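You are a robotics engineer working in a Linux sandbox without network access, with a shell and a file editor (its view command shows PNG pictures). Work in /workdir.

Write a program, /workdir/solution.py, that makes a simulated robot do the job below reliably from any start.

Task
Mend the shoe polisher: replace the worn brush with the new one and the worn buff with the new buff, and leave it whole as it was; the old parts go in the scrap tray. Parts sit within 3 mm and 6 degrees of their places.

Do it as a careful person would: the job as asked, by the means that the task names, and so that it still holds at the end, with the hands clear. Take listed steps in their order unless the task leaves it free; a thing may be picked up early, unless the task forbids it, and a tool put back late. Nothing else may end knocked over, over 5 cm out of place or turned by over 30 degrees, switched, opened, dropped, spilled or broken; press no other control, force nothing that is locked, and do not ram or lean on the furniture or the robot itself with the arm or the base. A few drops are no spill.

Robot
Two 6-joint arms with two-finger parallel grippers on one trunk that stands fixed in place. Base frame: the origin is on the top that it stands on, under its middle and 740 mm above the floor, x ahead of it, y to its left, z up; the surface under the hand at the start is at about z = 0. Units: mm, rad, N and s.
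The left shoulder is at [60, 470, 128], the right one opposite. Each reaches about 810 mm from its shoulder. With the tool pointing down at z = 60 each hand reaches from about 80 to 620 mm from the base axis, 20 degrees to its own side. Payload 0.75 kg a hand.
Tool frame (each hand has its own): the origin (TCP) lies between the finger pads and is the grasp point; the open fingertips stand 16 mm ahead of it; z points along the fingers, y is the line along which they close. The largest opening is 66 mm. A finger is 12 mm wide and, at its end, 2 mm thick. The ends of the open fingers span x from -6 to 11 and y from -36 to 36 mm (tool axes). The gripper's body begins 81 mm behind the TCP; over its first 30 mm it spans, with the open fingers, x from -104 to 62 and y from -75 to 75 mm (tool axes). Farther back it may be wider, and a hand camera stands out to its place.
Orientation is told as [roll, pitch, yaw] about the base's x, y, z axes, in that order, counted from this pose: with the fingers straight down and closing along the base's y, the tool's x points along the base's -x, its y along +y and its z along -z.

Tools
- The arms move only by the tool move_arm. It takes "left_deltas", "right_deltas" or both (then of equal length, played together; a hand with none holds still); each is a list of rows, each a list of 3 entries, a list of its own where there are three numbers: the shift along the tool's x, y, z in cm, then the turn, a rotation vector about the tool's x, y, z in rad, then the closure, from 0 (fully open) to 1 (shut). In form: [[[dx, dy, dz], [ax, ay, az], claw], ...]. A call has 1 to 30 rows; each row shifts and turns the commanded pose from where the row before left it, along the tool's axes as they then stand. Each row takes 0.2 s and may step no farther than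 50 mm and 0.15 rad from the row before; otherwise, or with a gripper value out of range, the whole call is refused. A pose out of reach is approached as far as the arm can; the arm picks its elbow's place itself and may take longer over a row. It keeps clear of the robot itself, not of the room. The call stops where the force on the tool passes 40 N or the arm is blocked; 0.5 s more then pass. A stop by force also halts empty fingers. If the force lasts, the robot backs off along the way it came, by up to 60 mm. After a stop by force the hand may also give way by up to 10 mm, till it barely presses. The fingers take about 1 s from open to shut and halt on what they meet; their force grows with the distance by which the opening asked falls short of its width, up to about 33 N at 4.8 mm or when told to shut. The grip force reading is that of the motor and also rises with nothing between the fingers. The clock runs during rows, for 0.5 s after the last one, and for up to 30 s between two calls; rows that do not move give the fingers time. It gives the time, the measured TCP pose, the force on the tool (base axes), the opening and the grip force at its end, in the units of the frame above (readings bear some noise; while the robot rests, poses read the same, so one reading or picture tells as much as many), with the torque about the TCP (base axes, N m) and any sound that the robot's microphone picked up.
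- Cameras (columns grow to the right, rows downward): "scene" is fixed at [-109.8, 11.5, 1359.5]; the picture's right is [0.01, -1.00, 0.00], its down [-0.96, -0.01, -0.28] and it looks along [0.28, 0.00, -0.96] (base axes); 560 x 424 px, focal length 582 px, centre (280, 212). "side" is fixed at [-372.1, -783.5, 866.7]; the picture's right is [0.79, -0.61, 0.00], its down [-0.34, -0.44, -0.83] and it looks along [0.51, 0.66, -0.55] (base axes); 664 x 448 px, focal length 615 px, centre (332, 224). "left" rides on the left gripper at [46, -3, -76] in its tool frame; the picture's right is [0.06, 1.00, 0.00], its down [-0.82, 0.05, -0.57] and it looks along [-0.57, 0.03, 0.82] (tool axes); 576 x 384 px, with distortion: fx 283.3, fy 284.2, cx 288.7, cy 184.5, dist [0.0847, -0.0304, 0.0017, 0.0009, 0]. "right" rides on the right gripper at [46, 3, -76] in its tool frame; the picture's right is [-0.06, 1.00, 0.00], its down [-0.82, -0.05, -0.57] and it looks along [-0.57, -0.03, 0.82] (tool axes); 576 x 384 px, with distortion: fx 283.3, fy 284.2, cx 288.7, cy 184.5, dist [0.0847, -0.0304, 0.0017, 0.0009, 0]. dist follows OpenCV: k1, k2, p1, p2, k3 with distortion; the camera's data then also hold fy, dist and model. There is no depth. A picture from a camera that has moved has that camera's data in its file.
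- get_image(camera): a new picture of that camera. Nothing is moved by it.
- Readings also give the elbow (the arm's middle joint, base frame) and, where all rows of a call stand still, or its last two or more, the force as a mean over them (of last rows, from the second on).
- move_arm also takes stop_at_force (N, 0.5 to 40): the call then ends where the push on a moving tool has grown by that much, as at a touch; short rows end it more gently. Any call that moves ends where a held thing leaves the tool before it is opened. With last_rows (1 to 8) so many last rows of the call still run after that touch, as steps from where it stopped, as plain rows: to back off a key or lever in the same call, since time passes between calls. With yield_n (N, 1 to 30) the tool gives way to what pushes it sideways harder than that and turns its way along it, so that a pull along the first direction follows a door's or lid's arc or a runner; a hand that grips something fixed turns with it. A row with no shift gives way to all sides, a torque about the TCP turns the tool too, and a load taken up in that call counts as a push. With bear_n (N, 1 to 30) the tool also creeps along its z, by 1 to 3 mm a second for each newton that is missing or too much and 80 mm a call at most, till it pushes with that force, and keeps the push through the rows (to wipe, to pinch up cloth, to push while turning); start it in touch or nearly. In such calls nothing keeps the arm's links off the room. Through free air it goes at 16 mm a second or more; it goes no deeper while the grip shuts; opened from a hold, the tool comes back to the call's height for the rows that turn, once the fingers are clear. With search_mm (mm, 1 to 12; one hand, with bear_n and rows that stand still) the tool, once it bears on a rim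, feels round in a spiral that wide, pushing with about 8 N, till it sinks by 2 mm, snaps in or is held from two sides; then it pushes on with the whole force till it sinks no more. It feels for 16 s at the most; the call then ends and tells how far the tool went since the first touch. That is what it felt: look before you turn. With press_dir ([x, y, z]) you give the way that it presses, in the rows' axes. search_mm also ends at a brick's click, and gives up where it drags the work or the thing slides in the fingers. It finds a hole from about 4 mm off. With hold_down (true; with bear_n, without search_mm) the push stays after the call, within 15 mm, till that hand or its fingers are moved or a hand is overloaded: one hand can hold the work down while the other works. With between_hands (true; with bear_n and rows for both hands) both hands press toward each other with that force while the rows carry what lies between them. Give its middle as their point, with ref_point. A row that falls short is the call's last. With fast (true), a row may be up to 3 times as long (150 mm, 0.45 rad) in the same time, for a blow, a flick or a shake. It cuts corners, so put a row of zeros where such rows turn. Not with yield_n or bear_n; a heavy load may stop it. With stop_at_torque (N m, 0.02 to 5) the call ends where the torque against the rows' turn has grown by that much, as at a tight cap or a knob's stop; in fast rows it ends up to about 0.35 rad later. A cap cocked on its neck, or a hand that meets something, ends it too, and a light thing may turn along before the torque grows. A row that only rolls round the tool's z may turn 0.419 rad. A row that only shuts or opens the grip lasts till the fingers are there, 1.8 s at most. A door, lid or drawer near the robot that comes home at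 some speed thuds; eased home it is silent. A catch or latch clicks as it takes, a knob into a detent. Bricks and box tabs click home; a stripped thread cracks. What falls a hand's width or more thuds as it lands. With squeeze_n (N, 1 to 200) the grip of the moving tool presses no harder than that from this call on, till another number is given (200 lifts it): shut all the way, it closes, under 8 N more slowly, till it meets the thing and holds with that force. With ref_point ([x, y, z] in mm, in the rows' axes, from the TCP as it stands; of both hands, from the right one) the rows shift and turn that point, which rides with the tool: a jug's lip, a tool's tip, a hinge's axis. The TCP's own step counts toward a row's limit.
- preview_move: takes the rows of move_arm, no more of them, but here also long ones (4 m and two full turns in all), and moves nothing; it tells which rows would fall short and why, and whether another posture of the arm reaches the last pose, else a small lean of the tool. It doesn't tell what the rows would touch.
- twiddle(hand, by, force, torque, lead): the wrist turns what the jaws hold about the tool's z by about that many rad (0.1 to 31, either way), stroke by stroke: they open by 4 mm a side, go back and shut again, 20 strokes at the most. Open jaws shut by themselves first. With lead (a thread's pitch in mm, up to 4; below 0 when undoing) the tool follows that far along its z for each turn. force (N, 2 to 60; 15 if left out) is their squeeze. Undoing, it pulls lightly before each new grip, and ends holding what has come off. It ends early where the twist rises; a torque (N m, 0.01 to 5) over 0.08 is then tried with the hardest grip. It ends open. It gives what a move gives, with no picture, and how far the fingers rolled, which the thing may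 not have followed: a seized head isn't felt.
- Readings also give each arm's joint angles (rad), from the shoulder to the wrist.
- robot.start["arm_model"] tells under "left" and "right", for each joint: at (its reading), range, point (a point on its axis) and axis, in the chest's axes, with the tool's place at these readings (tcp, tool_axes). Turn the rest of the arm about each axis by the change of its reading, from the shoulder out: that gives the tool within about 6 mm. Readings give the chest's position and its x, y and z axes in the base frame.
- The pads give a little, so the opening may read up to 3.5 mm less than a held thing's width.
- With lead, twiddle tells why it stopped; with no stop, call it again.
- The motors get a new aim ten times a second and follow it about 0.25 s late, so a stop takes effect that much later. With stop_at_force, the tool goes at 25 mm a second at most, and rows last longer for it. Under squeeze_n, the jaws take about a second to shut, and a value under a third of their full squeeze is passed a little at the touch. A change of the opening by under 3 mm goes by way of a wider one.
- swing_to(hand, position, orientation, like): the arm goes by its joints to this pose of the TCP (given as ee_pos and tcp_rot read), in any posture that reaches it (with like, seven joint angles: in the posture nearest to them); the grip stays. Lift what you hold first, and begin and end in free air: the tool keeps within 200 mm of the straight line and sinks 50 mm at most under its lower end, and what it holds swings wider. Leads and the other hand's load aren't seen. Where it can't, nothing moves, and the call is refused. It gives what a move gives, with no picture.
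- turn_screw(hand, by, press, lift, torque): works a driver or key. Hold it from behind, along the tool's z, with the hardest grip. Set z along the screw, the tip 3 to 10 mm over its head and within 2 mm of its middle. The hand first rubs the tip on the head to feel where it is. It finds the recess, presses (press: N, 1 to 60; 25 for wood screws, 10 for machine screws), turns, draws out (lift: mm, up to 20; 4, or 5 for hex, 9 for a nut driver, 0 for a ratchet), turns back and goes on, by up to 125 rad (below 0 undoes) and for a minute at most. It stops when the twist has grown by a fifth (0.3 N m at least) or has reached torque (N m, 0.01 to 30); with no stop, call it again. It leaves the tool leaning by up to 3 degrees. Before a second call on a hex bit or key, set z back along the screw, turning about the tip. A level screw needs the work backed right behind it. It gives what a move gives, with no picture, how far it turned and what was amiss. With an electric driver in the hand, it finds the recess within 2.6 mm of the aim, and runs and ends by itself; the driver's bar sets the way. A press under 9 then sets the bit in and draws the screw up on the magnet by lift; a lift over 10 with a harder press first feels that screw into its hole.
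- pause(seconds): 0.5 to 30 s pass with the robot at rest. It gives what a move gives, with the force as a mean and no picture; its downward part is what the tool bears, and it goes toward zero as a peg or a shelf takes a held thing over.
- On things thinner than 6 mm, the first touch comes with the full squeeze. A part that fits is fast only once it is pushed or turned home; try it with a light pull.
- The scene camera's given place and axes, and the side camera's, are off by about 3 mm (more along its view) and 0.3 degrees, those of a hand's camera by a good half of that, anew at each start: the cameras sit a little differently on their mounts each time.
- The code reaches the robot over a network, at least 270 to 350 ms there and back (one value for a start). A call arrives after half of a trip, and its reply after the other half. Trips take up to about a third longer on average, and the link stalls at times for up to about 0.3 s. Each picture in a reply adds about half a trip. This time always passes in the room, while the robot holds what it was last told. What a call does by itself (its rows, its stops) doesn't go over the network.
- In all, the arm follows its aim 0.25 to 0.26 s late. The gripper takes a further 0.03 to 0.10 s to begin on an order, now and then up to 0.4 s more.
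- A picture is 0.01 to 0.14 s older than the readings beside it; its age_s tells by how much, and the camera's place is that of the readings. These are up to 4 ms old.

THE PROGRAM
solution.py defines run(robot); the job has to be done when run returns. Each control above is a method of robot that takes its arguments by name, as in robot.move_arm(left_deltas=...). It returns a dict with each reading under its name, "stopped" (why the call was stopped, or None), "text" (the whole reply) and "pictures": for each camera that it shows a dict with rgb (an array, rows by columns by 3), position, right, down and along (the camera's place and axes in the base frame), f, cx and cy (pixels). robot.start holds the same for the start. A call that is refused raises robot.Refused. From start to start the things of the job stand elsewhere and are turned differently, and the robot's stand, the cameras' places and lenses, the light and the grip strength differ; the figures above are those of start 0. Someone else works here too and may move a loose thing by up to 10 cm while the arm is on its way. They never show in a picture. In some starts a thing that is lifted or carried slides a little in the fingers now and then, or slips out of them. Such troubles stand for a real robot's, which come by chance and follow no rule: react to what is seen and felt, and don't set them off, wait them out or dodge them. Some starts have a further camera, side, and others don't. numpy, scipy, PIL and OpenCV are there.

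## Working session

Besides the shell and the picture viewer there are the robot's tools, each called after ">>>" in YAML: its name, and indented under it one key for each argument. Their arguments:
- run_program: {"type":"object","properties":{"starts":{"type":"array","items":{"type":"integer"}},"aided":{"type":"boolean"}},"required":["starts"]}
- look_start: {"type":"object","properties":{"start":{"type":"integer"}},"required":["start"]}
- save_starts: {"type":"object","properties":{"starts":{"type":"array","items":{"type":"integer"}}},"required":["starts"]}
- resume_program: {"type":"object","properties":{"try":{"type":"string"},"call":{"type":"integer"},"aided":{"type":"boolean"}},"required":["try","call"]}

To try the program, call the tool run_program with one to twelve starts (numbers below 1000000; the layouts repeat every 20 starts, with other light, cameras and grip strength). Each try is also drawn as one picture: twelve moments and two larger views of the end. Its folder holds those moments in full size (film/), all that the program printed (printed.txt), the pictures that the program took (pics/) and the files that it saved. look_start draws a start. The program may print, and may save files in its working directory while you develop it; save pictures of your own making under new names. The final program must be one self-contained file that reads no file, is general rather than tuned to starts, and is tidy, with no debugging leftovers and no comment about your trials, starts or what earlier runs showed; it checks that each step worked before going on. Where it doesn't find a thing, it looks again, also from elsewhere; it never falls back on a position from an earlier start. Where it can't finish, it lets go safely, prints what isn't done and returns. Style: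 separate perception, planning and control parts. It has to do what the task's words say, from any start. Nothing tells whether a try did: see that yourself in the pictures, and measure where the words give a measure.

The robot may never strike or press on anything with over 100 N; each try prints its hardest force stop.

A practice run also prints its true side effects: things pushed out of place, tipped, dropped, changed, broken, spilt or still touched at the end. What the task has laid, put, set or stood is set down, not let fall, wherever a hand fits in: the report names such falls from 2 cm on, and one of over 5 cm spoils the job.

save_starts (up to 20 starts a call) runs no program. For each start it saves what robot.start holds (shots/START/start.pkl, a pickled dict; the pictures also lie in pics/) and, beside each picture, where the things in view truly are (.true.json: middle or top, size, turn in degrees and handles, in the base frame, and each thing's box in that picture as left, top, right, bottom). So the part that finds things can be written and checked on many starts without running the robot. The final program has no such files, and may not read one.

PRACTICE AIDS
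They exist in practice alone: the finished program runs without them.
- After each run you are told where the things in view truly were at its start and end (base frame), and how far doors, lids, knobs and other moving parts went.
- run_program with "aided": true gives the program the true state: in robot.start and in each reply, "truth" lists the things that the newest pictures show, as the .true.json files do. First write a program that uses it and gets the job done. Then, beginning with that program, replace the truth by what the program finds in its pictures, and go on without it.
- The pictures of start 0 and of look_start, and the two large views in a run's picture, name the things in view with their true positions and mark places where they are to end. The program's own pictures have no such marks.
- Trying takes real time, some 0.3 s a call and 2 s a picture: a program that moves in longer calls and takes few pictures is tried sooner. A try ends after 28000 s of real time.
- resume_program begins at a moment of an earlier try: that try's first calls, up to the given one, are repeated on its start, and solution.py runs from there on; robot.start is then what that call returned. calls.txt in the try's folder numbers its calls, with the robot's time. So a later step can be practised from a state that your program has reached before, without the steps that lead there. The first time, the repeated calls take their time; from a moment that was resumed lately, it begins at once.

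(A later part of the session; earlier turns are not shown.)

```bash
cd /workdir && cat src/h_plan.py
```

```text
# =============================================================================
# Planning: the room
# =============================================================================
class Solid:
    """A box with three half sizes, or a drum with a radius and a half length."""

    def __init__(self, pose, half):
        self.pose, self.half = pose, np.asarray(half, float)

    def distances(self, points):
        local = np.abs(self.pose.local(points))
        if len(self.half) == 2:
            local = np.stack([np.hypot(local[..., 0], local[..., 1]), local[..., 2]], -1)
        over = local - self.half
        return np.linalg.norm(np.maximum(over, 0), axis=-1) + np.minimum(over.max(-1), 0)


def column(point, radius, height):
    return Solid(Pose([point[0], point[1], 0.0], np.eye(3)), [radius, height])


class Room:
    """What is known to stand where."""

    def __init__(self, shoulders):
        self.robot = [column([0, 0], 52, 125), Solid(Pose([-80, 0, 340], frame([-0.34, 0, 1])), [32, 260])]
        for shoulder in shoulders:
            self.robot += [column(shoulder, 115, 22), column(shoulder, 72, 170)]
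        self.polisher, self.tray, self.parts, self.clutter = None, None, [], None

    def solids(self, but=()):
        solids = list(self.robot)
        if self.polisher is not None:
            foot = self.polisher.moved(-UP * AXIS_HEIGHT)
            solids += [Solid(self.polisher, half) for half in ([51, 66], [36, 76], [24, 100.7], [6, PIN_TIP])]
            solids += [Solid(foot, [14, 61, 71]), Solid(foot, [70, 42, 58])]
        if self.tray is not None:
            for i, sign in itertools.product((1, 2), (-1, 1)):
                wall = np.where(np.arange(3) == i, 1.5, TRAY_HALF)
                solids.append(Solid(self.tray.moved(self.tray.R[:, i] * sign * (TRAY_HALF[i] - 1.5)), wall))
        for part in self.parts:
            if part not in but and not part.lost:
                solids.append(Solid(part.pose, [part.kind.radius, part.kind.half]))
            if part.cradle is not None:
                solids.append(Solid(part.cradle, [13, 50, 32]))
        return solids

    def note_clutter(self, points):
        """Keep those of the surveyed points that belong to no known thing."""
        points = points[(points[:, 2] > 12) & (points[:, 2] < 300)]
        points = points[np.min([solid.distances(points) for solid in self.solids()], 0) > 22]
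        if len(points) > 2:
            company = cKDTree(points).query(points, 3)[0][:, 2]
            self.clutter = cKDTree(points[company < 45]) if np.any(company < 45) else None

    def distances(self, points, but=()):
        """How far each point is from the nearest thing; the table does not count."""
        nearest = np.min([solid.distances(points) for solid in self.solids(but)], 0)
        if self.clutter is not None:
            nearest = np.minimum(nearest, self.clutter.query(points, distance_upper_bound=90)[0] - 12)
        return nearest

    def in_tray(self, point, margin=0.0):
        return self.tray is not None and np.all(np.abs(self.tray.local(point)[1:]) < TRAY_HALF[1:] - margin)

    def floor(self, point):
        return TRAY_FLOOR if self.in_tray(point) else 0.0

    def screens(self, but=()):
        """The round things that can hide a part from a camera."""
        return [(BARE_POLISHER, self.polisher)] + [(part.kind.body, part.pose) for part in self.parts
                                                   if part not in but and not part.lost]


# =============================================================================
# Planning: the hand
# =============================================================================
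HAND_BODY = np.vstack([
    [[x, y, z] for x in np.linspace(-104, 62, 8) for y in np.linspace(-75, 75, 7) for z in (-81, -115)
     if z == -81 or abs(y) == 75 or x in (-104, 62)],
    box_corners((-104, -50), (-30, 0, 30), (-160,)), circle(45, -160, 8), circle(50, -215, 8)])
CAMERA_PLACE = np.array([46.0, 0.0, -76.0])
CAMERA_DIP = 0.607
"""The angle between the tool's z and its camera's line of sight."""
STANDOFF = 45.0
PARKING_LEANS = [(0, np.radians(40)), (150, np.radians(31))]
"""The cost of a lean of the tool at which a cap or spacer is stood on the table, and that lean."""


def finger_points(opening):
    return np.array([[x, side * (opening / 2 + y), z] for z, x0, x1, thick in FINGER_SECTIONS
                     for x in (x0, (x0 + x1) / 2, x1) for y in (0, thick) for side in (-1, 1)]) - UP


def leaning(away, pitch):
    """Tool axes that point against `away` and down by the pitch, with the camera on the low side."""
    c, s = np.cos(pitch), np.sin(pitch)
    return frame(-away * c - UP * s, away * s - UP * c)


def looking(target, away, elevation, distance):
    """The tool pose from which the camera sees the target just beyond the fingertips."""
    R = leaning(away, elevation + CAMERA_DIP - 0.3)
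    eye = target + distance * (away * np.cos(elevation) + UP * np.sin(elevation))
    return Pose(eye - R @ CAMERA_PLACE, R)


def hold_for(kind, slant):
    """The tool's pose in a part's frame, whose x points to the side from which the hand comes.

    A wheel is held by its faces, with the fingertips clear of the flange.  A cap or spacer is held
    by its rim, the tool slanted to its axis and the fingertips just short of its inner face.
    """
    if kind is WHEEL:
        return Pose([43, 0, 0], frame([-1, 0, 0], [0, 1, 0]))
    c, s = np.cos(slant), np.sin(slant)
    return Pose([16 * s - 6 * c - 2.5, 0, 16 * c + 6 * s + 1.5 - kind.half], frame([-s, 0, -c], [-c, 0, s]))


def regular(pose, tool):
    """A held part's pose, spun about its axis so that its x points to the hand."""
    return Pose(pose.p, frame(pose.axis, -tool.axis))


def both_ways(kind, pose):
    """A part's pose and, if its two ends are alike, the reversed one."""
    return [pose] if kind is CAP else [pose, pose.flipped()]


def awkwardness(joints):
    """The cost of a posture with a stretched elbow or with a wrist that is straight or much turned."""
    _, _, elbow, twist, bend, roll = np.abs(joints)
    excess = np.maximum([1.0 - elbow, 0.6 - bend, bend - 1.3, roll - 2.3], 0)
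    return 25 * twist + 20 * roll + excess @ [400, 600, 300, 900]


class Planner:
    """Chooses poses and routes for one arm."""

    def __init__(self, room, arm, other):
        self.room, self.arm, self.other, self.linkage = room, arm, other, arm.linkage

    def posture(self, pose):
        """The elbow-up joint angles for a tool pose, or None if it is out of reach."""
        linkage = self.linkage
        joints = np.array([linkage.zero[0], 0.0, 1.9, 0.0, 1.2, 0.0])
        now, then = level(linkage.true_tool(joints).p - linkage.shoulder), level(pose.p - linkage.shoulder)
        joints[0] += turn_of(turn_between(now, then)) @ linkage.axes[0]
        axes = linkage.true_tool(joints).R
        joints = linkage.joints_for(Pose(pose.p, turn_between(axes[:, 2], pose.axis) @ axes), joints)
        joints[5] += turn_of(pose.R @ linkage.true_tool(joints).R.T) @ linkage.unfold(joints)[2][5]
        joints = linkage.joints_for(pose, joints)
        if joints[4] < 0:
            joints = linkage.joints_for(pose, joints * [1, 1, 1, 1, -1, 1] + [0, 0, 0, np.pi, 0, np.pi])
        joints = (joints + np.pi) % (2 * np.pi) - np.pi
        return joints if self.reaches(joints, pose, 0.06) and joints[4] > 0.2 else None

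    def within_limits(self, joints, margin):
        low, high = self.linkage.limits.T
        return np.all((joints > low + margin) & (joints < high - margin))

    def reaches(self, joints, pose, margin):
        miss = self.linkage.true_tool(joints).step_to(pose)
        return self.within_limits(joints, margin) and joints[2] > 0.4 and np.abs(miss).max() < 0.05

    def clearances(self, poses, opening, but=(), load=None):
        """For each tool pose, the room round the hand's body, and round the fingers with their load."""
        near = finger_points(opening)
        if load is not None:
            near = np.vstack([near, load])
        points = np.array([pose.apply(np.vstack([HAND_BODY, near])) for pose in poses])
        distances = self.room.distances(points, but)
        others = cKDTree(self.other.pose.apply(np.vstack([HAND_BODY, finger_points(66)])))
        distances = np.minimum(distances, others.query(points, distance_upper_bound=90)[0] - 20)
        body = np.minimum(distances, points[..., 2])[:, :len(HAND_BODY)].min(1)
        return body, distances[:, len(HAND_BODY):].min(1), points[:, len(HAND_BODY):, 2].min(1)

    def choose(self, options, opening, but=(), load=None):
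        """The best of (cost, tool poses, result) options; tight and awkward poses cost more."""
        least, best = np.inf, None
        for cost, poses, result in sorted(options, key=lambda option: option[0]):
            if cost >= least:
                break
            body, fingers, lowest = (values.min() for values in self.clearances(poses, opening, but, load))
            cost += 8 * max(25 - body, 0) + 15 * max(10 - fingers, 0)
            if body < 3 or fingers < -1.5 or lowest < -1.5 or cost >= least:
                continue
            postures = [self.posture(pose) for pose in (poses[0], poses[-1])]
            if all(joints is not None for joints in postures) and np.ptp(postures, axis=0).max() < 1.2:
                cost += max(map(awkwardness, postures))
                if cost < least:
                    least, best = cost, result
        return best

    def route(self, goal):
        """Joint angles up from where the hand is, across as low as there is room, and down to the goal."""
        arm, last = self.arm, self.posture(goal)
        if last is None:
            raise Mishap("a pose is out of reach")
        start, least, best = arm.pose, 1e4, None
        load = None if arm.held is None else arm.hold.apply(arm.held.kind.skin)
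        low = min(start.p[2], goal.p[2])
        ways = itertools.product(np.arange(low, max(low, 330) + 1, 25), (0, -50, -110, 70))
        for cost, height, bulge in sorted((0.6 * height + abs(bulge), height, bulge) for height, bulge in ways):
            if cost >= least:
                break
            rise = self.line(start, arm.joints, start.moved(UP * max(height - start.p[2], 0)))
            fall = self.line(goal, last, goal.moved(UP * max(height - goal.p[2], 0)))
            path = np.vstack([rise[:-1], self.swing(rise[-1], fall[-1], bulge), fall[-2::-1]])
            poses = [self.linkage.true_tool(joints) for joints in path]
            room = np.min(self.clearances(poses, arm.opening, [arm.held], load), 0)
            cost += np.sum(np.maximum(22 - room, 0) ** 2)
            blocked = np.any(room < min(4, room[0] - 1, room[-1] - 1))
            if cost < least and not blocked and self.within_limits(path, 0):
                least, best = cost, path[1:]
        if best is None:
            raise Mishap("there is no free route")
        return best

    def swing(self, first, last, bulge):
        """Joint angles from first to last, the tool bulging away from the shoulder by so much."""
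        shares = np.linspace(0, 1, int(np.abs((last - first) * [18, 18, 14, 11, 11, 10]).max()) + 3)[:, None]
        middle = (first + last) / 2
        pose = self.linkage.true_tool(middle)
        aside = self.linkage.joints_for(pose.moved(level(pose.p - self.linkage.shoulder) * bulge), middle)
        return first + shares * (last - first) + np.sin(np.pi * shares) * (aside - middle)

    def line(self, start, joints, goal, step=25.0):
        """Joint angles along a straight line as far as the arm reaches, beginning with the given ones."""
        span = start.step_to(goal)
        count = int(np.ceil(max(np.linalg.norm(span[:3]), 250 * np.linalg.norm(span[3:])) / step))
        path = [joints]
        for i in range(count):
            pose = start.towards(goal, (i + 1) / count)
            joints = self.linkage.joints_for(pose, path[-1])
            if not self.reaches(joints, pose, 0.02):
                break
            path.append(joints)

    def rest(self):
        """A pose in which the arm is out of the way and hides nothing."""
        return Pose([self.linkage.shoulder[0] + 230, 0.93 * self.linkage.shoulder[1], 320], TOOL_DOWN)

    def viewpoint(self, target, distance, elevation, away=None):
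        """A pose for looking at the target, if possible from the given side."""
        away = level(self.linkage.shoulder - target if away is None else away)
        options = []
        for swing, more, rise in itertools.product(np.arange(-3, 3.1, 0.4) + 0.2, (0, 40, 90), (0, 0.2, -0.25, -0.5)):
            pose = looking(target, turn(UP * swing) @ away, elevation + rise, distance + more)
            options.append((150 * abs(swing) + more + 300 * abs(rise), [pose], pose))
        return self.choose([option for option in options if option[1][0].p[2] > 60], 66)

    def survey_poses(self, end):
        """Varied poses round one end of the polisher, all well above it."""
        out = level(end.axis)
        front = np.cross(out, UP) * np.sign(np.cross(out, UP)[0])
        spots = [(0, 120, 320, -front, 90, 0), (120, 200, 230, -front, 90, 0), (30, 140, 215, -front, 60, 0),
                 (110, 140, 230, out, 40, 1), (0, 190, 205, -front, 90, 0), (-60, 220, 215, out - front, 72, 0),
                 (0, 215, 205, out, 60, 0), (10, 215, 215, out, 42, 0), (-90, 150, 215, out - 0.4 * front, 108, 0)]
        poses = []
        for ahead, outward, z, away, pitch, sideways in spots:
            R = leaning(unit(away), np.radians(pitch))
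            place = end.p + front * ahead + out * outward + UP * (z - end.p[2])
            poses.append(Pose(place, frame(R[:, 2], -front) if sideways else R))
        return [pose for pose in poses if self.choose([(0, [pose], True)], 66)]

    def grasp(self, part, mounted):
        """The tool pose for taking a part where it is."""
        kind, options = part.kind, []
        standing = abs(part.pose.axis[2]) > 0.7
        if standing:
            upright = Pose(part.pose.p, frame(part.pose.axis * np.sign(part.pose.axis[2])))
            sides = [(0, upright.spun(UP * yaw)) for yaw in np.arange(16) * np.pi / 8]
            slants = [] if kind is WHEEL else [(0, 40), (60, 30), (200, 20)]
        else:
            ways = [part.pose] if mounted and kind is not WHEEL else both_ways(kind, part.pose)
            sides = [(200 * abs(roll), Pose(way.p, frame(way.axis)).spun(UP * roll))
                     for way in ways for roll in (0, -0.25, 0.25, -0.5, 0.5)]
            slants = [(0, 60)] if kind is WHEEL else [(0, 60), (80, 70)]
        for (side_cost, side), (slant_cost, slant) in itertools.product(sides, slants):
            tool = side * hold_for(kind, np.radians(slant))
            options.append((side_cost + slant_cost, [tool, tool.along(-STANDOFF)], tool))
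        return self.choose(options, opening_for(kind), [part])

    @staticmethod
    def grasp_like(part, planned, tool):
        """The planned grasp, moved to where the part has now been seen."""
        axis = part.pose.axis * np.sign(part.pose.axis @ planned.axis)
        return Pose(part.pose.p, turn_between(planned.axis, axis)) * Pose(tool.p - planned.p, tool.R)

    def mounting(self, end):
        """The held part's hold and its pose at its seat, as seen by the hand that brings it there."""
        part, options = self.arm.held, []
        for hold, roll in itertools.product(both_ways(part.kind, self.arm.hold), (0, -0.25, 0.25, -0.5, 0.5)):
            seat = end.pose.along(part.kind.seat).spun(UP * roll)
            before = seat.along(PIN_TIP + 14 + part.kind.half - part.kind.seat)
            options.append((200 * abs(roll), [before * hold.inverse(), seat * hold.inverse()], (hold, seat)))
        return self.choose(options, opening_for(part.kind), [part])

    def parking(self, near, bare):
        """The tool pose that sets the held part down on bare table, standing if it can."""
        part, hold = self.arm.held, self.arm.hold
        kind = part.kind
        spots = np.array([near[0], near[1], 0.0]) + grid(260, 26)
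        rims = spots[:, None] + circle(kind.radius + 12, 10)
        room = self.room.distances(rims, [part]).min(1)
        slant = angle_between(-UP, hold.axis)
        tips = [(0, -np.pi / 2)] if kind is WHEEL else [(cost, min(lean - slant, 0)) for cost, lean in PARKING_LEANS]
        options = []
        for spot, rim, free in zip(spots, rims, room):
            if free < 22 or spot[0] < 30 or not on_bench(spot) or self.room.in_tray(spot) or not bare(rim):
                continue
            cost = 0.4 * np.linalg.norm(spot[:2] - near[:2]) + 3 * max(70 - free, 0)
            for (tip_cost, tip), yaw in itertools.product(tips, np.arange(12) * np.pi / 6):
                pose = Pose(spot, turn(UP * yaw) @ turn([0, tip, 0]))
                tool = pose.moved(UP * kind.depth_below(pose)) * hold.inverse()
                back = tool.along(-STANDOFF).moved(UP * 10)
                crowding = 2 * max(230 - np.linalg.norm(back.along(-160).p[:2]), 0)
                options.append((cost + tip_cost + crowding, [tool, back], tool))
        return self.choose(options, opening_for(kind), [part])

    def scrapping(self, part, hold, halves):
        """The tool pose that lays a wheel's lower edge in one of the tray's halves (-1 or 1).

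        With it come the way in which the fingers slip out and the pose in which the wheel comes to lie.
        """
        tray, options = self.room.tray, []
        others = [other for other in self.room.parts if other is not part and other.pose.p[2] < 50]
        for half, slot, yaw, tilt in itertools.product(halves, (62, 72, 82), np.arange(16) * np.pi / 8, (30, 36, 44)):
            lying = Pose(tray.along(half * slot).p * [1, 1, 0] + UP * (TRAY_FLOOR + WHEEL.half), np.eye(3))
            gap = min([np.linalg.norm((other.pose.p - lying.p)[:2]) - other.kind.radius for other in others] + [99])
            away, c, s = turn(UP * yaw) @ tray.axis, np.cos(np.radians(tilt)), np.sin(np.radians(tilt))
            up_face, face = away * c + UP * s, UP * c - away * s
            edge = lying.p - UP * WHEEL.half - away * WHEEL.radius
            wheel = Pose(edge + up_face * WHEEL.radius + face * WHEEL.half, frame(face, up_face))
            cost = 0.5 * np.linalg.norm(lying.p - self.linkage.shoulder) + 2 * abs(slot - 72) + 6 * tilt
            cost += 30 * max(WHEEL.radius + 8 - gap, 0) + 90 * abs(np.sin(yaw))
            for way in both_ways(WHEEL, wheel):
                tool = way * hold.inverse()
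                poses = [tool, tool.moved(away * 40), tool.moved(UP * 50)]
                options.append((cost, poses, (tool, away, lying)))
        return self.choose(options, 66, [part], hold.apply(WHEEL.skin))

    def way_making(self, end):
        """The least shift that takes the new wheel out of the way of the parts that come off."""
        lane = Solid(end.pose.along(190), [60, 60, 38])
        rim = end.new.pose.apply(WHEEL.skin)
        for shift in grid(60, 4):
            if lane.distances(rim + shift).min() > 0 and self.room.distances(
                    rim[rim[:, 2] > 35] + shift, [end.new]).min() > 5:
                return shift
        return None


def opening_for(kind):
    return min(kind.width + 20, 66.0)
```

```bash
cd /workdir && cat src/d_survey.py src/e_fit.py src/f_figure.py; cat dev/tail.py dev/build.sh dev/ed.py dev/brief.py
```

```text
# =============================================================================
# Perception: calibrating the arms on what their cameras see
# =============================================================================
class Survey:
    """Pictures of the room at rest, adjusted together to find the errors of their carriers."""

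    def __init__(self):
        self.views, self.slopes, self.marks, self.links = [], [], [], []
        self.points = np.zeros((0, 3))
        self.support = {}

    def add(self, view):
        """Find the picture's features, and link them with those of the earlier pictures."""
        light = view.rgb.mean(2)
        mask = cv2.erode(((light > 0.3 * np.median(light)) & (view.covered == 0)).astype(np.uint8),
                         np.ones((5, 5)))
        spots, marks = cv2.SIFT_create(1800, 3, 0.008, 12).detectAndCompute(light.astype(np.uint8), mask)
        if len(spots) < 30:
            return
        marks = np.sqrt(marks / marks.sum(1, keepdims=True))
        slopes = view.slopes(np.array([spot.pt for spot in spots]) - 0.25)
        first, earlier = sum(map(len, self.slopes)), 0
        for old_slopes, old_marks in zip(self.slopes, self.marks):
            likeness = marks @ old_marks.T
            two = np.sqrt(np.maximum(1 - np.partition(likeness, -2, axis=1)[:, -2:], 0))
            new = np.flatnonzero(two[:, 1] < 0.77 * two[:, 0])
            old = likeness[new].argmax(1)
            if len(new) >= 12:
                _, agree = cv2.findEssentialMat(slopes[new], old_slopes[old], np.eye(3),
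                                                cv2.RANSAC, 0.999, 1.2 / view.focal[0])
                if agree is not None and agree.sum() >= 12:
                    self.links.append(np.column_stack([first + new, earlier + old])[agree[:, 0] > 0])
            earlier += len(old_slopes)
        self.views.append(view)
        self.slopes.append(slopes)
        self.marks.append(marks)

    def _tracks(self):
        """For each sighting of a linked feature: its picture, its point and its slopes."""
        pictures = np.repeat(np.arange(len(self.views)), [len(s) for s in self.slopes])
        links = np.vstack(self.links)
        graph = sparse.coo_matrix((np.ones(len(links)), links.T), shape=(len(pictures),) * 2)
        _, points = connected_components(graph, directed=False)
        sizes = np.bincount(points)
        distinct = np.bincount(np.unique(points * len(self.views) + pictures) // len(self.views))
        keep = ((sizes > 1) & (sizes == distinct))[points]
        return pictures[keep], np.unique(points[keep], return_inverse=True)[1], np.vstack(self.slopes)[keep]

    def _rates(self, carriers):
        """How each camera's pose changes with each error."""
        rows = []
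        for view in self.views:
            row = []
            for carrier in carriers:
                block = np.zeros((6, len(carrier.errors)))
                for i, step in enumerate(np.diag(carrier.spread * 0.01) if carrier is view.carrier else ()):
                    moved = carrier.true_camera(view.joints, carrier.errors + step)
                    block[:, i] = view.pose.step_to(moved) / step[i]
                row.append(block)
            rows.append(np.hstack(row))
        return np.array(rows)

    def adjust(self):
        """Bundle adjustment of the carriers' errors and the points; the table is put at z = 0."""
        if not self.links:
            return
        picture, point, slopes = self._tracks()
        carriers = list(dict.fromkeys(view.carrier for view in self.views))
        spread = np.concatenate([carrier.spread for carrier in carriers])
        focal = np.array([view.focal[0] for view in self.views])[picture]
        per_point = sparse.csr_matrix((np.ones(len(point)), (point, np.arange(len(point)))))

        def summed(values):
            return (per_point @ values.reshape(len(values), -1)).reshape((-1,) + values.shape[1:])

        for stage, blur in enumerate(np.repeat([20, 10, 5, 2.5, 1.2, 0.7], 4)):
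            eyes = np.array([view.pose.p for view in self.views])[picture]
            axes = np.array([view.pose.R for view in self.views])[picture]
            if stage % 4 == 0 and blur > 2:
                rays = np.einsum("nij,nj->ni", axes, np.column_stack([slopes, np.ones(len(slopes))]))
                rays /= np.linalg.norm(rays, axis=1, keepdims=True)
                across = 1.001 * np.eye(3) - rays[:, :, None] * rays[:, None]
                places = np.linalg.solve(summed(across), summed(across @ (eyes + 350 * rays)[..., None]))[..., 0]
            sight = places[point] - eyes
            seen = np.einsum("nji,nj->ni", axes, sight)
            depth = np.maximum(seen[:, 2:], 20)
            miss = (slopes - seen[:, :2] / depth) * focal[:, None]
            misfit = np.linalg.norm(miss, axis=1) / blur
            weight = ((seen[:, 2] > 30) / (1 + misfit ** 2) ** (2 if blur < 2 else 1) / blur ** 2)[:, None, None]
            lens = np.concatenate([np.broadcast_to(np.eye(2), (len(seen), 2, 2)),
                                   -(seen[:, :2] / depth)[..., None]], 2) * (focal[:, None] / depth)[..., None]
            by_point = lens @ axes.transpose(0, 2, 1)
            by_error = np.concatenate([-by_point, by_point @ cross_matrices(sight)], 2) @ self._rates(carriers)[picture]

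            weighted = (weight * by_point).transpose(0, 2, 1)
            firmness = summed(weighted @ by_point) + np.eye(3) / 150 ** 2
            pull = summed(weighted @ miss[..., None])
            if blur < 5:
                on_table = 0.2 / (2 * blur) ** 2 / (1 + (places[:, 2] / (2 * blur)) ** 2) ** 2
                firmness[:, 2, 2] += on_table
                pull[:, 2, 0] -= on_table * places[:, 2]
            coupling = summed(weighted @ by_error)
            follow = np.linalg.solve(firmness, coupling)
            flat, flat_follow = (weight * by_error).reshape(-1, len(spread)), follow.reshape(-1, len(spread))
            errors = np.concatenate([carrier.errors for carrier in carriers])
            step = np.linalg.solve(
                flat.T @ by_error.reshape(flat.shape) - coupling.reshape(flat_follow.shape).T @ flat_follow
                + np.diag(spread ** -2.0),
                flat.T @ miss.ravel() - flat_follow.T @ pull.ravel() - errors / spread ** 2)
            places += np.linalg.solve(firmness, pull)[..., 0] - follow @ step
            for carrier in carriers:
                carrier.errors, step = carrier.errors + step[:len(carrier.errors)], step[len(carrier.errors):]
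            for view in self.views:
                view.place()

        sound = misfit < 1.5
        sharp = np.linalg.eigvalsh(firmness)[:, 0] > 1 / 5 ** 2
        self.points = places[(np.bincount(point, sound) >= 3) & sharp]
        counts = np.bincount(picture, sound, len(self.views))
        self.support = {carrier: sum(count >= 25 for count, view in zip(counts, self.views) if view.carrier is carrier)
                        for carrier in carriers}


# =============================================================================
# Perception: fitting the outline of a known body
# =============================================================================
class Turned:
    """A body of revolution about its z axis.

    profile: (z, radius) corners with z rising; rings: (z, radius) of circles that show
    as lines; fuzzy: ranges of z whose outline is too rough to be of use; red: whether only
    edges with red on their inner side can belong to it.
    """

    def __init__(self, profile, rings=(), fuzzy=(), red=False):
        self.profile = np.array(profile, float)
        self.profile[:, 0] += np.arange(len(profile)) * 1e-4
        self.rings, self.fuzzy, self.red = list(rings), list(fuzzy), red
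        steps = np.diff(self.profile, axis=0)
        self.normals = np.column_stack([-steps[:, 1], steps[:, 0]]) / np.hypot(*steps.T)[:, None]

    def contains(self, points, skin=0.35):
        z, radius = points[..., 2], np.hypot(points[..., 0], points[..., 1])
        limit = np.minimum(*(np.interp(z + dz, *self.profile.T, left=0, right=0) for dz in (-skin, skin)))
        return radius < limit - skin

    def hides(self, points, eye):
        """Which points the body hides from the eye (all in its own frame)."""
        sight = eye - points
        reach = np.linalg.norm(sight, axis=1, keepdims=True)
        steps = np.minimum(np.geomspace(1.5, 220, 44)[None, :], reach)
        return self.contains(points[:, None] + (sight / reach)[:, None] * steps[..., None]).any(1)

    def contour(self, eye, spacing):
        """Points on the lines seen from the eye, and the steps along those lines."""
        points, steps = [], []
        off_axis, bearing = np.hypot(eye[0], eye[1]), np.arctan2(eye[1], eye[0])

        def facing(z, radius, normal, angles):
            return normal[0] * (eye[2] - z) + normal[1] * (off_axis * np.cos(angles - bearing) - radius)

        def add_arc(z, radius, keep=None):
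            count = int(max(12, 2 * np.pi * radius / spacing))
            angles = np.arange(count) * 2 * np.pi / count
            angles = angles if keep is None else angles[keep(angles)]
            c, s = np.cos(angles), np.sin(angles)
            points.append(np.column_stack([radius * c, radius * s, z + 0 * c]))
            steps.append(np.column_stack([-s, c, 0 * c]) * 2 * np.pi * radius / count)

        for z, radius in self.rings:
            add_arc(z, radius)
        for i, (start, end, normal) in enumerate(zip(self.profile, self.profile[1:], self.normals)):
            z, radius = start
            on_ring = any(np.hypot(z - rz, radius - rr) < 0.05 for rz, rr in self.rings)
            if i and radius > 0 and not on_ring:
                before = self.normals[i - 1]
                if before[0] * normal[1] - before[1] * normal[0] < 0:
                    add_arc(z, radius, lambda a: facing(z, radius, before, a) * facing(z, radius, normal, a) < 0)
            cosine = (normal[0] * (z - eye[2]) + normal[1] * radius) / max(normal[1] * off_axis, 1e-9)
            if abs(cosine) < 1:
                count = int(max(1, np.linalg.norm(end - start) / spacing))
                shares = (np.arange(count)[:, None] + 0.5) / count
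                for angle in bearing + np.array([-1, 1]) * np.arccos(cosine):
                    lift = np.array([[0, 0, 1], [np.cos(angle), np.sin(angle), 0]])
                    points.append((start + shares * (end - start)) @ lift)
                    steps.append(np.tile((end - start) @ lift / count, (count, 1)))
        points, steps = np.vstack(points), np.vstack(steps)
        keep = ~self.hides(points, eye)
        for low, high in self.fuzzy:
            keep &= (points[:, 2] < low) | (points[:, 2] > high) | (np.hypot(*points[:, :2].T) < 30)
        return points[keep], steps[keep]


class Outline:
    """The lines of a body at some pose as one view shows them."""

    def __init__(self, view, body, pose, screens=(), density=2.5):
        eye = view.pose.p
        points, steps = body.contour(pose.local(eye), density * view.pixel_size(pose.p))
        placed = pose.apply(points)
        keep = view.shows(placed)
        for screen, at in screens:
            keep &= ~screen.hides(at.local(placed), at.local(eye))
        self.whole = len(points)
        self.points, self.placed = points[keep], placed[keep]
        self.pixels = view.project(self.placed)
        along = (view.project(self.placed + 0.01 * steps[keep] @ pose.R.T) - self.pixels) * 100
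        self.lengths = np.linalg.norm(along, axis=1) + 1e-9
        self.tangents = along / self.lengths[:, None]
        self.normals = self.tangents[:, ::-1] * [1, -1]
        self.normals[np.sum((self.pixels - view.project(pose.p)) * self.normals, 1) < 0] *= -1
        self.red = body.red

    def rates(self, view, pose):
        """How far each point moves along its normal as the body is shifted and turned."""
        arms = self.placed - pose.p
        motions = np.array([0 * arms + e for e in np.eye(3)] + [np.cross(e, arms) for e in np.eye(3)])
        return ((view.project(self.placed + 1e-3 * motions) - self.pixels) * self.normals).sum(2).T * 1e3

    def nearest_edges(self, view, window):
        """How far along its normal each point has its edge, and how clear that edge is (0 to 1)."""
        offsets = np.arange(-window - 1.5, window + 1.6, 0.5)
        grid = (self.pixels[:, None, None] + offsets[None, :, None, None] * self.normals[:, None, None]
                + np.array([-1.5, 0, 1.5])[None, None, :, None] * self.tangents[:, None, None])
        patch = view.sample(view.tones, grid, cv2.INTER_CUBIC)
        light = patch[..., 0].mean((1, 2))[:, None] + 20
        strip = patch.mean(2)
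        across = np.linalg.norm(strip[:, 2:] - strip[:, :-2], axis=2) / light
        along = np.linalg.norm(patch[:, 1:-1, 2] - patch[:, 1:-1, 0], axis=2) / 3 / light
        before, here, after = across[:, :-2], across[:, 1:-1], across[:, 2:]
        clear = np.sqrt(np.maximum(here ** 2 - 4 * along[:, 1:-1] ** 2, 0))
        clear = clear / (clear + 0.04) * ((here >= before) & (here > after))
        offsets = offsets[2:-2]
        if self.red:
            inside, outside = (view.sample(view.redness, grid[:, 2:-2, 1] + step * self.normals[:, None])
                               for step in (-2, 2))
            clear *= np.clip(inside / 0.5, 0, 1) * np.clip((inside - outside) / 0.3, 0.35, 1)
        best = np.argmax(clear * np.exp(-0.5 * (offsets / (0.7 * window)) ** 2), 1)
        pick = np.arange(len(best)), best
        bend = np.minimum(before[pick] - 2 * here[pick] + after[pick], -1e-9)
        return offsets[best] + np.clip(0.25 * (before[pick] - after[pick]) / bend, -0.25, 0.25), clear[pick]


class Fit:
    """A fitted pose; score is the share of the outline that lies on clear edges."""

    def __init__(self, pose, score, length):
        self.pose, self.score, self.length = pose, score, length


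def refine(views, body, start, prior, slack, screens=(), windows=(5, 4, 3, 2, 2, 1.5, 1.5)):
    """Draw the body's outline onto the pictures' edges.

    slack: how far the pose may well lie from the prior (along its x, y, z, then about them).
    """
    pose, axes = start, np.kron(np.eye(2), prior.R)
    stiffness = axes @ np.diag(np.asarray(slack, float) ** -2) @ axes.T
    for window in windows:
        rows = []
        for view in views:
            outline = Outline(view, body, pose, screens)
            if len(outline.points) >= 8:
                rows.append(np.column_stack([*outline.nearest_edges(view, window), outline.lengths,
                                             outline.rates(view, pose)]))
        if not rows:
            return Fit(pose, 0.0, 0.0)
        rows = np.vstack(rows)
        (offsets, clear, lengths), rates = rows[:, :3].T, rows[:, 3:]
        drift, step = prior.step_to(pose), np.zeros(6)
        for _ in range(4):
            misfit = (offsets - rates @ step) / (0.35 * window)
            weights = 0.25 * lengths * clear ** 2 / (1 + misfit ** 2)
            step = np.linalg.solve(rates.T @ (rates * weights[:, None]) + stiffness,
                                   rates.T @ (weights * offsets) - stiffness @ drift)
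        pose = pose.nudged(step)
    agree = clear * np.exp(-0.5 * ((offsets - rates @ step) / 0.8) ** 2)
    return Fit(pose, float(agree @ lengths / lengths.sum()), float(lengths.sum()))


def sweep(view, body, guesses, reach, plane=None, screens=(), keep=5):
    """The poses within reach of some guess whose outlines match the picture best.

    The guesses slide in the plane with the given normal, else across the line of sight.
    """
    found = []
    for guess in guesses:
        outline = Outline(view, body, guess, screens, density=4)
        if len(outline.points) < max(10, 0.3 * outline.whole):
            continue
        maps = view.edge_maps()
        span = int(reach / view.pixel_size(guess.p)) + 1
        angles = np.arctan2(outline.normals[:, 1], outline.normals[:, 0])
        layers = np.round(angles / np.pi * len(maps)).astype(int) % len(maps)
        total = np.zeros((2 * span + 1, 2 * span + 1), np.float32)
        for layer, (u, v), length in zip(layers, np.round(outline.pixels).astype(int), outline.lengths):
            u0, v0 = max(u - span, 0), max(v - span, 0)
            patch = maps[layer, v0:v + span + 1, u0:u + span + 1]
            row, column = v0 - v + span, u0 - u + span
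            total[row:row + patch.shape[0], column:column + patch.shape[1]] += length * patch
        total = cv2.GaussianBlur(total / outline.lengths.sum(), (0, 0), 0.8)
        middle = outline.placed.mean(0)
        normal = view.pose.axis if plane is None else plane
        for _ in range(2):
            _, score, _, (u, v) = cv2.minMaxLoc(total)
            cv2.circle(total, (u, v), 6, 0, -1)
            ray = view.rays(view.project(middle) + [u - span, v - span])[0]
            shift = view.pose.p + ray * ((middle - view.pose.p) @ normal) / (ray @ normal) - middle
            if np.linalg.norm(shift) < 2 * reach:
                found.append((score, guess.moved(shift)))
    found.sort(key=lambda entry: -entry[0])
    return [pose for _, pose in found[:keep]]


def locate(views, body, guesses, reach, slack, plane=None, screens=(), prior=None):
    """Find a body that lies within reach of one of the guesses."""
    best = Fit(guesses[0], 0.0, 0.0)
    for view in views[-2:]:
        for start in sweep(view, body, guesses, reach, plane, screens):
            fit = refine(views, body, start, prior or start, slack, screens)
            best = max(best, fit, key=lambda entry: entry.score)
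    return best


# =============================================================================
# Perception: finding a thing by its colours
# =============================================================================
class Figure:
    """Convex pieces, each a colour and its corners, about a level z axis with x pointing up."""

    def __init__(self, *pieces):
        self.pieces = pieces

    def cover(self, views, pose, shifts):
        """For each shift of the pose, the evidence within the pieces' silhouettes; and their area."""
        evidence, area = np.zeros(len(shifts)), 1e-6
        for view, (colour, corners) in itertools.product(views, self.pieces):
            placed = pose.apply(corners)
            if view.pose.local(placed)[:, 2].min() < 45:
                continue
            hull = placed[cv2.convexHull(view.project(placed).astype(np.float32), returnPoints=False)[:, 0]]
            ring = np.vstack([np.linspace(a, b, int(np.linalg.norm(b - a) / 4) + 1, endpoint=False)
                              for a, b in zip(hull, np.roll(hull, -1, 0))])
            pixels = view.project(ring + shifts[:, None])
            rise = (np.roll(pixels[..., 1], -1, 1) - np.roll(pixels[..., 1], 1, 1)) / 2
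            rise *= view.pixel_size(pose.p) ** 2
            evidence += (view.sample(view.running_sums(colour), pixels + 1) * rise).sum(1)
            area += pixels[0, :, 0] @ rise[0]
        return evidence, area

    def match(self, views, guess, reach, swing):
        """The best pose within reach of the guess, and turned by no more than swing from it."""
        for _ in range(5):
            shifts, best = grid(reach, reach / 6), None
            for angle in np.linspace(-swing, swing, 2 * int(max(2, swing / 0.09)) + 1):
                turned = guess.nudged(np.array([0, 0, 0, 0, 0, angle]))
                evidence, area = self.cover(views, turned, shifts)
                evidence -= 1e-3 * (np.linalg.norm(shifts, axis=1) + 50 * abs(angle))
                if best is None or evidence.max() > best[0]:
                    best = evidence.max(), area, turned.moved(shifts[evidence.argmax()])
            guess, reach, swing = best[2], reach / 2.5, min(swing / 2, 0.12)
        return Fit(guess, best[0] / best[1], best[1])

    def find(self, view, height):
        """The best match anywhere on the bench."""
        colour, corners = self.pieces[0]
        _, length, width = np.ptp(corners, axis=0)
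        places = view.blobs(view.coloured(colour), height, 0.12 * length * width)[:4]
        fits = [self.match([view], Pose(place, frame([0, 1, 0])), 0.35 * max(length, width), np.pi / 2)
                for place in places]
        return max(fits, key=lambda fit: fit.score, default=Fit(None, 0.0, 0.0))


def drum_corners(radius, low, high):
    return np.vstack([circle(radius, low), circle(radius, high)])


def box_corners(*ranges):
    return np.array(list(itertools.product(*ranges)), float)


POLISHER_FIGURE = Figure(
    ("green", np.vstack([drum_corners(50, -55, 55), drum_corners(30, -75, 75),
                         box_corners((-90, -85), (-56, 56), (-66, 66))])),
    ("red", drum_corners(14, 152, 176)), ("red", drum_corners(14, -176, -152)))
TRAY_FIGURE = Figure(("red", np.vstack([box_corners((-15, 15), (-60, 60), (-145, 145)),
                                        box_corners((-15, 15), (-67.5, 67.5), (-138, 138))])))
WHEEL_FIGURES = {colour: Figure((colour, drum_corners(54, -18, 18))) for colour in ("brown", "yellow")}


# ---------------- dev only ----------------
import pickle, time as _time, traceback
np.set_printoptions(precision=1, suppress=True, linewidth=200)
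LOG = []; FITS = []; _out = open('trace.txt', 'w')
def say(*a): print(*a, file=_out, flush=True)
class Rec:
    def __init__(s, robot): s.robot = robot; s.start = robot.start; s.Refused = robot.Refused; LOG.append(('start', {}, dict(robot.start)))
    def __getattr__(s, n):
        def f(**kw):
            r = getattr(s.robot, n)(**kw); LOG.append((n, kw, dict(r)))
            if n == 'move_arm':
                side = 'left' if 'left_deltas' in kw else 'right'
                extra = [l for l in r['text'].split('\n') if l and not l.startswith(('left', 'right', 'time', 'chest', 'stops so far'))]
                if r['stopped'] or extra or 'stop_at_force' in kw:
                    say('      #%d' % (len(LOG) - 1), side[0], 'lim', kw.get('stop_at_force'), 'F', r[side + '_contact_force'], 'w', r[side + '_grip_width'], [l.replace('the force on the tool changed by as much as was asked', 'FORCE').split('; the commanded')[0] for l in extra] or '')
            return r
        return f
def _f(x):
    if isinstance(x, Pose): return 'P%s a%s' % (x.p.round(1), (x.axis * 100).round())
    if isinstance(x, Fit): return 'fit %.2f L%d %s' % (x.score, x.length, _f(x.pose))
    if isinstance(x, Part): return x.name
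    if isinstance(x, tuple): return ' '.join(map(_f, x))
    return str(x)
def _trace(owner, name, before=False, after=None):
    g = owner if isinstance(owner, dict) else None
    old = g[name] if g else getattr(owner, name)
    def new(*a, **k):
        if before: say('#%d' % (len(LOG) - 1), name, *[x.name for x in a if isinstance(x, Part)])
        r = old(*a, **k)
        if after: after(r, *a, **k)
        return r
    if g: g[name] = new
    else: setattr(owner, name, new)
_look = Arm.look
def _look2(self):
    v = _look(self); v.call = len(LOG) - 1; v.truth = LOG[-1][2].get('truth'); return v
Arm.look = _look2
_lf = Job.look_from
def _lf2(self, name):
    v = _lf(self, name); v.call = len(LOG) - 1; v.truth = LOG[-1][2].get('truth'); return v
Job.look_from = _lf2
def _note(name, views, body, fit, screens=(), ref=None):
    v = views[-1]
    say('   ', name, '#%d' % v.call, _f(fit), '' if ref is None else 'd%s %.1fdeg' % (ref.local(fit.pose.p).round(1), np.degrees(angle_between(ref.axis, fit.pose.axis))))
    FITS.append((name, v.call, fit.score, Outline(v, body, fit.pose, screens).pixels, v.project(fit.pose.p)))
for _n in ('make_way', 'park', 'scrap', 'mount', 'seek'): _trace(Repair, _n, True)
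_G = globals()
_trace(_G, 'find_on_shaft', after=lambda r, views, end, part, screens: _note('shaft', views, part.kind.body, r, screens, end.pose.along(part.kind.seat)))
_trace(_G, 'find_in_hand', after=lambda r, view, kind, expected, screens=(): _note('hand', [view], kind.body, r, screens, expected))
_trace(_G, 'find_resting', after=lambda r, views, kind, guesses, reach, screens: _note('rest', views, kind.body, r, screens, guesses[0]))
_trace(_G, 'find_polisher', after=lambda r, views, guess: _note('polisher', views, WHOLE_POLISHER, r, (), guess))
_trace(_G, 'rim_lightness', after=lambda r, *a: say('    rim', round(r, 2)))
_trace(Figure, 'match', after=lambda r, s, views, guess, reach, swing: (reach < 30 or np.linalg.norm(r.pose.p - guess.p) > 6) and say('    figure', s.pieces[0][0], '#%d' % views[-1].call, _f(r), (r.pose.p - guess.p).round(1)))
_trace(Survey, 'adjust', after=lambda r, s: say('    survey', len(s.points), [int(x) for x in s.support.values()], *[(c.errors * np.where(c.spread < 0.1, 1e3, 1)).round() for c in s.support]))
_trace(Hand, 'close_on', after=lambda r, s, part, tool: say('    closed #%d' % (len(LOG) - 1), part.name, 'w', s.arm.opening, 'miss', tool.local(s.arm.pose.p).round(1), 'q', s.arm.joints.round(1)))
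_trace(Hand, 'set_down', after=lambda r, s, floor: say('    set_down', _f(s.arm.held.pose), 'gap %.1f' % (s.arm.held.pose.p[2] - s.arm.held.kind.depth_below(s.arm.held.pose) - floor), 'q', s.arm.joints.round(1)))
_trace(_G, 'find_strays', after=lambda r, view, *a: say('    strays #%d' % view.call, *[_f(f) for f in r[:3]]))
_trace(Repair, 'confirm', after=lambda r, s, part, guess, v: say('    confirm', r, _f(guess)))
_trace(Repair, 'push_home', after=lambda r, s, part, seat: say('    pushed', r, seat.local(part.pose.p).round(1), 'play', (s.arm.play * 1e3).round(), 'bias', (s.arm.bias * 1e3).round()))
_trace(Planner, 'way_making', after=lambda r, s, end: say('    way', r))
_run = run
_print = print
def print(*a, **k):
    _print(*a, **k)
    if 'file' not in k: _print('!! #%d' % (len(LOG) - 1), *a, file=_out, flush=True)
def run(robot):
    t = _time.time()
    try: _run(Rec(robot))
    except Exception: print(traceback.format_exc())
    finally:
        say('real', round(_time.time() - t)); pickle.dump(LOG, open('log.pkl', 'wb')); pickle.dump(FITS, open('fits.pkl', 'wb'))
#!/bin/bash
# build.sh [dev] : concatenate src into solution.py (with the tracing tail if "dev")
cd /workdir; cat src/*.py > solution.py; [ "$1" = dev ] && cat dev/tail.py $2 >> solution.py; python3 -m py_compile solution.py && wc -l solution.py
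def sub(f,a,b):
    s=open('/workdir/src/'+f).read(); assert s.count(a)==1,(f,a,s.count(a)); open('/workdir/src/'+f,'w').write(s.replace(a,b))
def between(f,a,b,new):
    s=open('/workdir/src/'+f).read(); assert s.count(a)==1,(f,a,s.count(a)); i=s.index(a); j=s.index(b,i+1) if b else len(s)
    open('/workdir/src/'+f,'w').write(s[:i]+new+s[j:])
# brief.py RUNNO [start ...] : noteworthy lines of the traces
import sys,glob,re
for d in sorted(glob.glob(f'/workdir/runs/{sys.argv[1]}_start*'),key=lambda d:int(d.split('start')[1])):
    if sys.argv[2:] and d.split('start')[1] not in sys.argv[2:]: continue
    print('==',d.split('/')[-1]); step=''
    for l in open(d+'/trace.txt'):
        l=l.rstrip(); s=l.strip(); show=False
        if re.match(r'#\d+ (make_way|park|scrap|mount)',l): step=l; continue
        m=re.search(r'fit (\d\.\d+)',s)
        if s.startswith(('!!','strays','confirm','pushed False','Trace','File')) or 'seek' in s: show=True
        elif s.startswith(('shaft','hand','rest','polisher')) and m:
            dd=[float(x) for x in re.search(r'd\[([^\]]*)\]',s).group(1).split()]; ang=float(re.search(r'([\d.]+)deg',s).group(1))
            show=float(m.group(1))<0.55 or (max(map(abs,dd))>(9 if s.startswith(('rest','pol')) else 3)) or ang>6
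        elif s.startswith('figure') and m and step: show=float(m.group(1))<0.6
        elif s.startswith('way') and not s.startswith('way [0. 0. 0.]'): show=True
        elif s.startswith('#') and ('lim' in s):
            ex=s[s.index(' w ')+3:]
            show=('stopped' in ex and not ('FORCE' in ex and ('lim 8' in s or 'lim 12' in s))) or ('[' in ex and 'stopped' not in ex and not re.search(r"\['heard: (pop|snap)'\]",ex))
        elif s.startswith('set_down'): show=abs(float(re.search(r'gap (-?[\d.]+)',s).group(1)))>4
        elif s.startswith('closed'): show=max(abs(float(x)) for x in re.search(r'miss \[([^\]]*)\]',s).group(1).split())>2.5
        if show:
            if step and step!='-': print(step); step='-'
            print('   ',s[:230])
```

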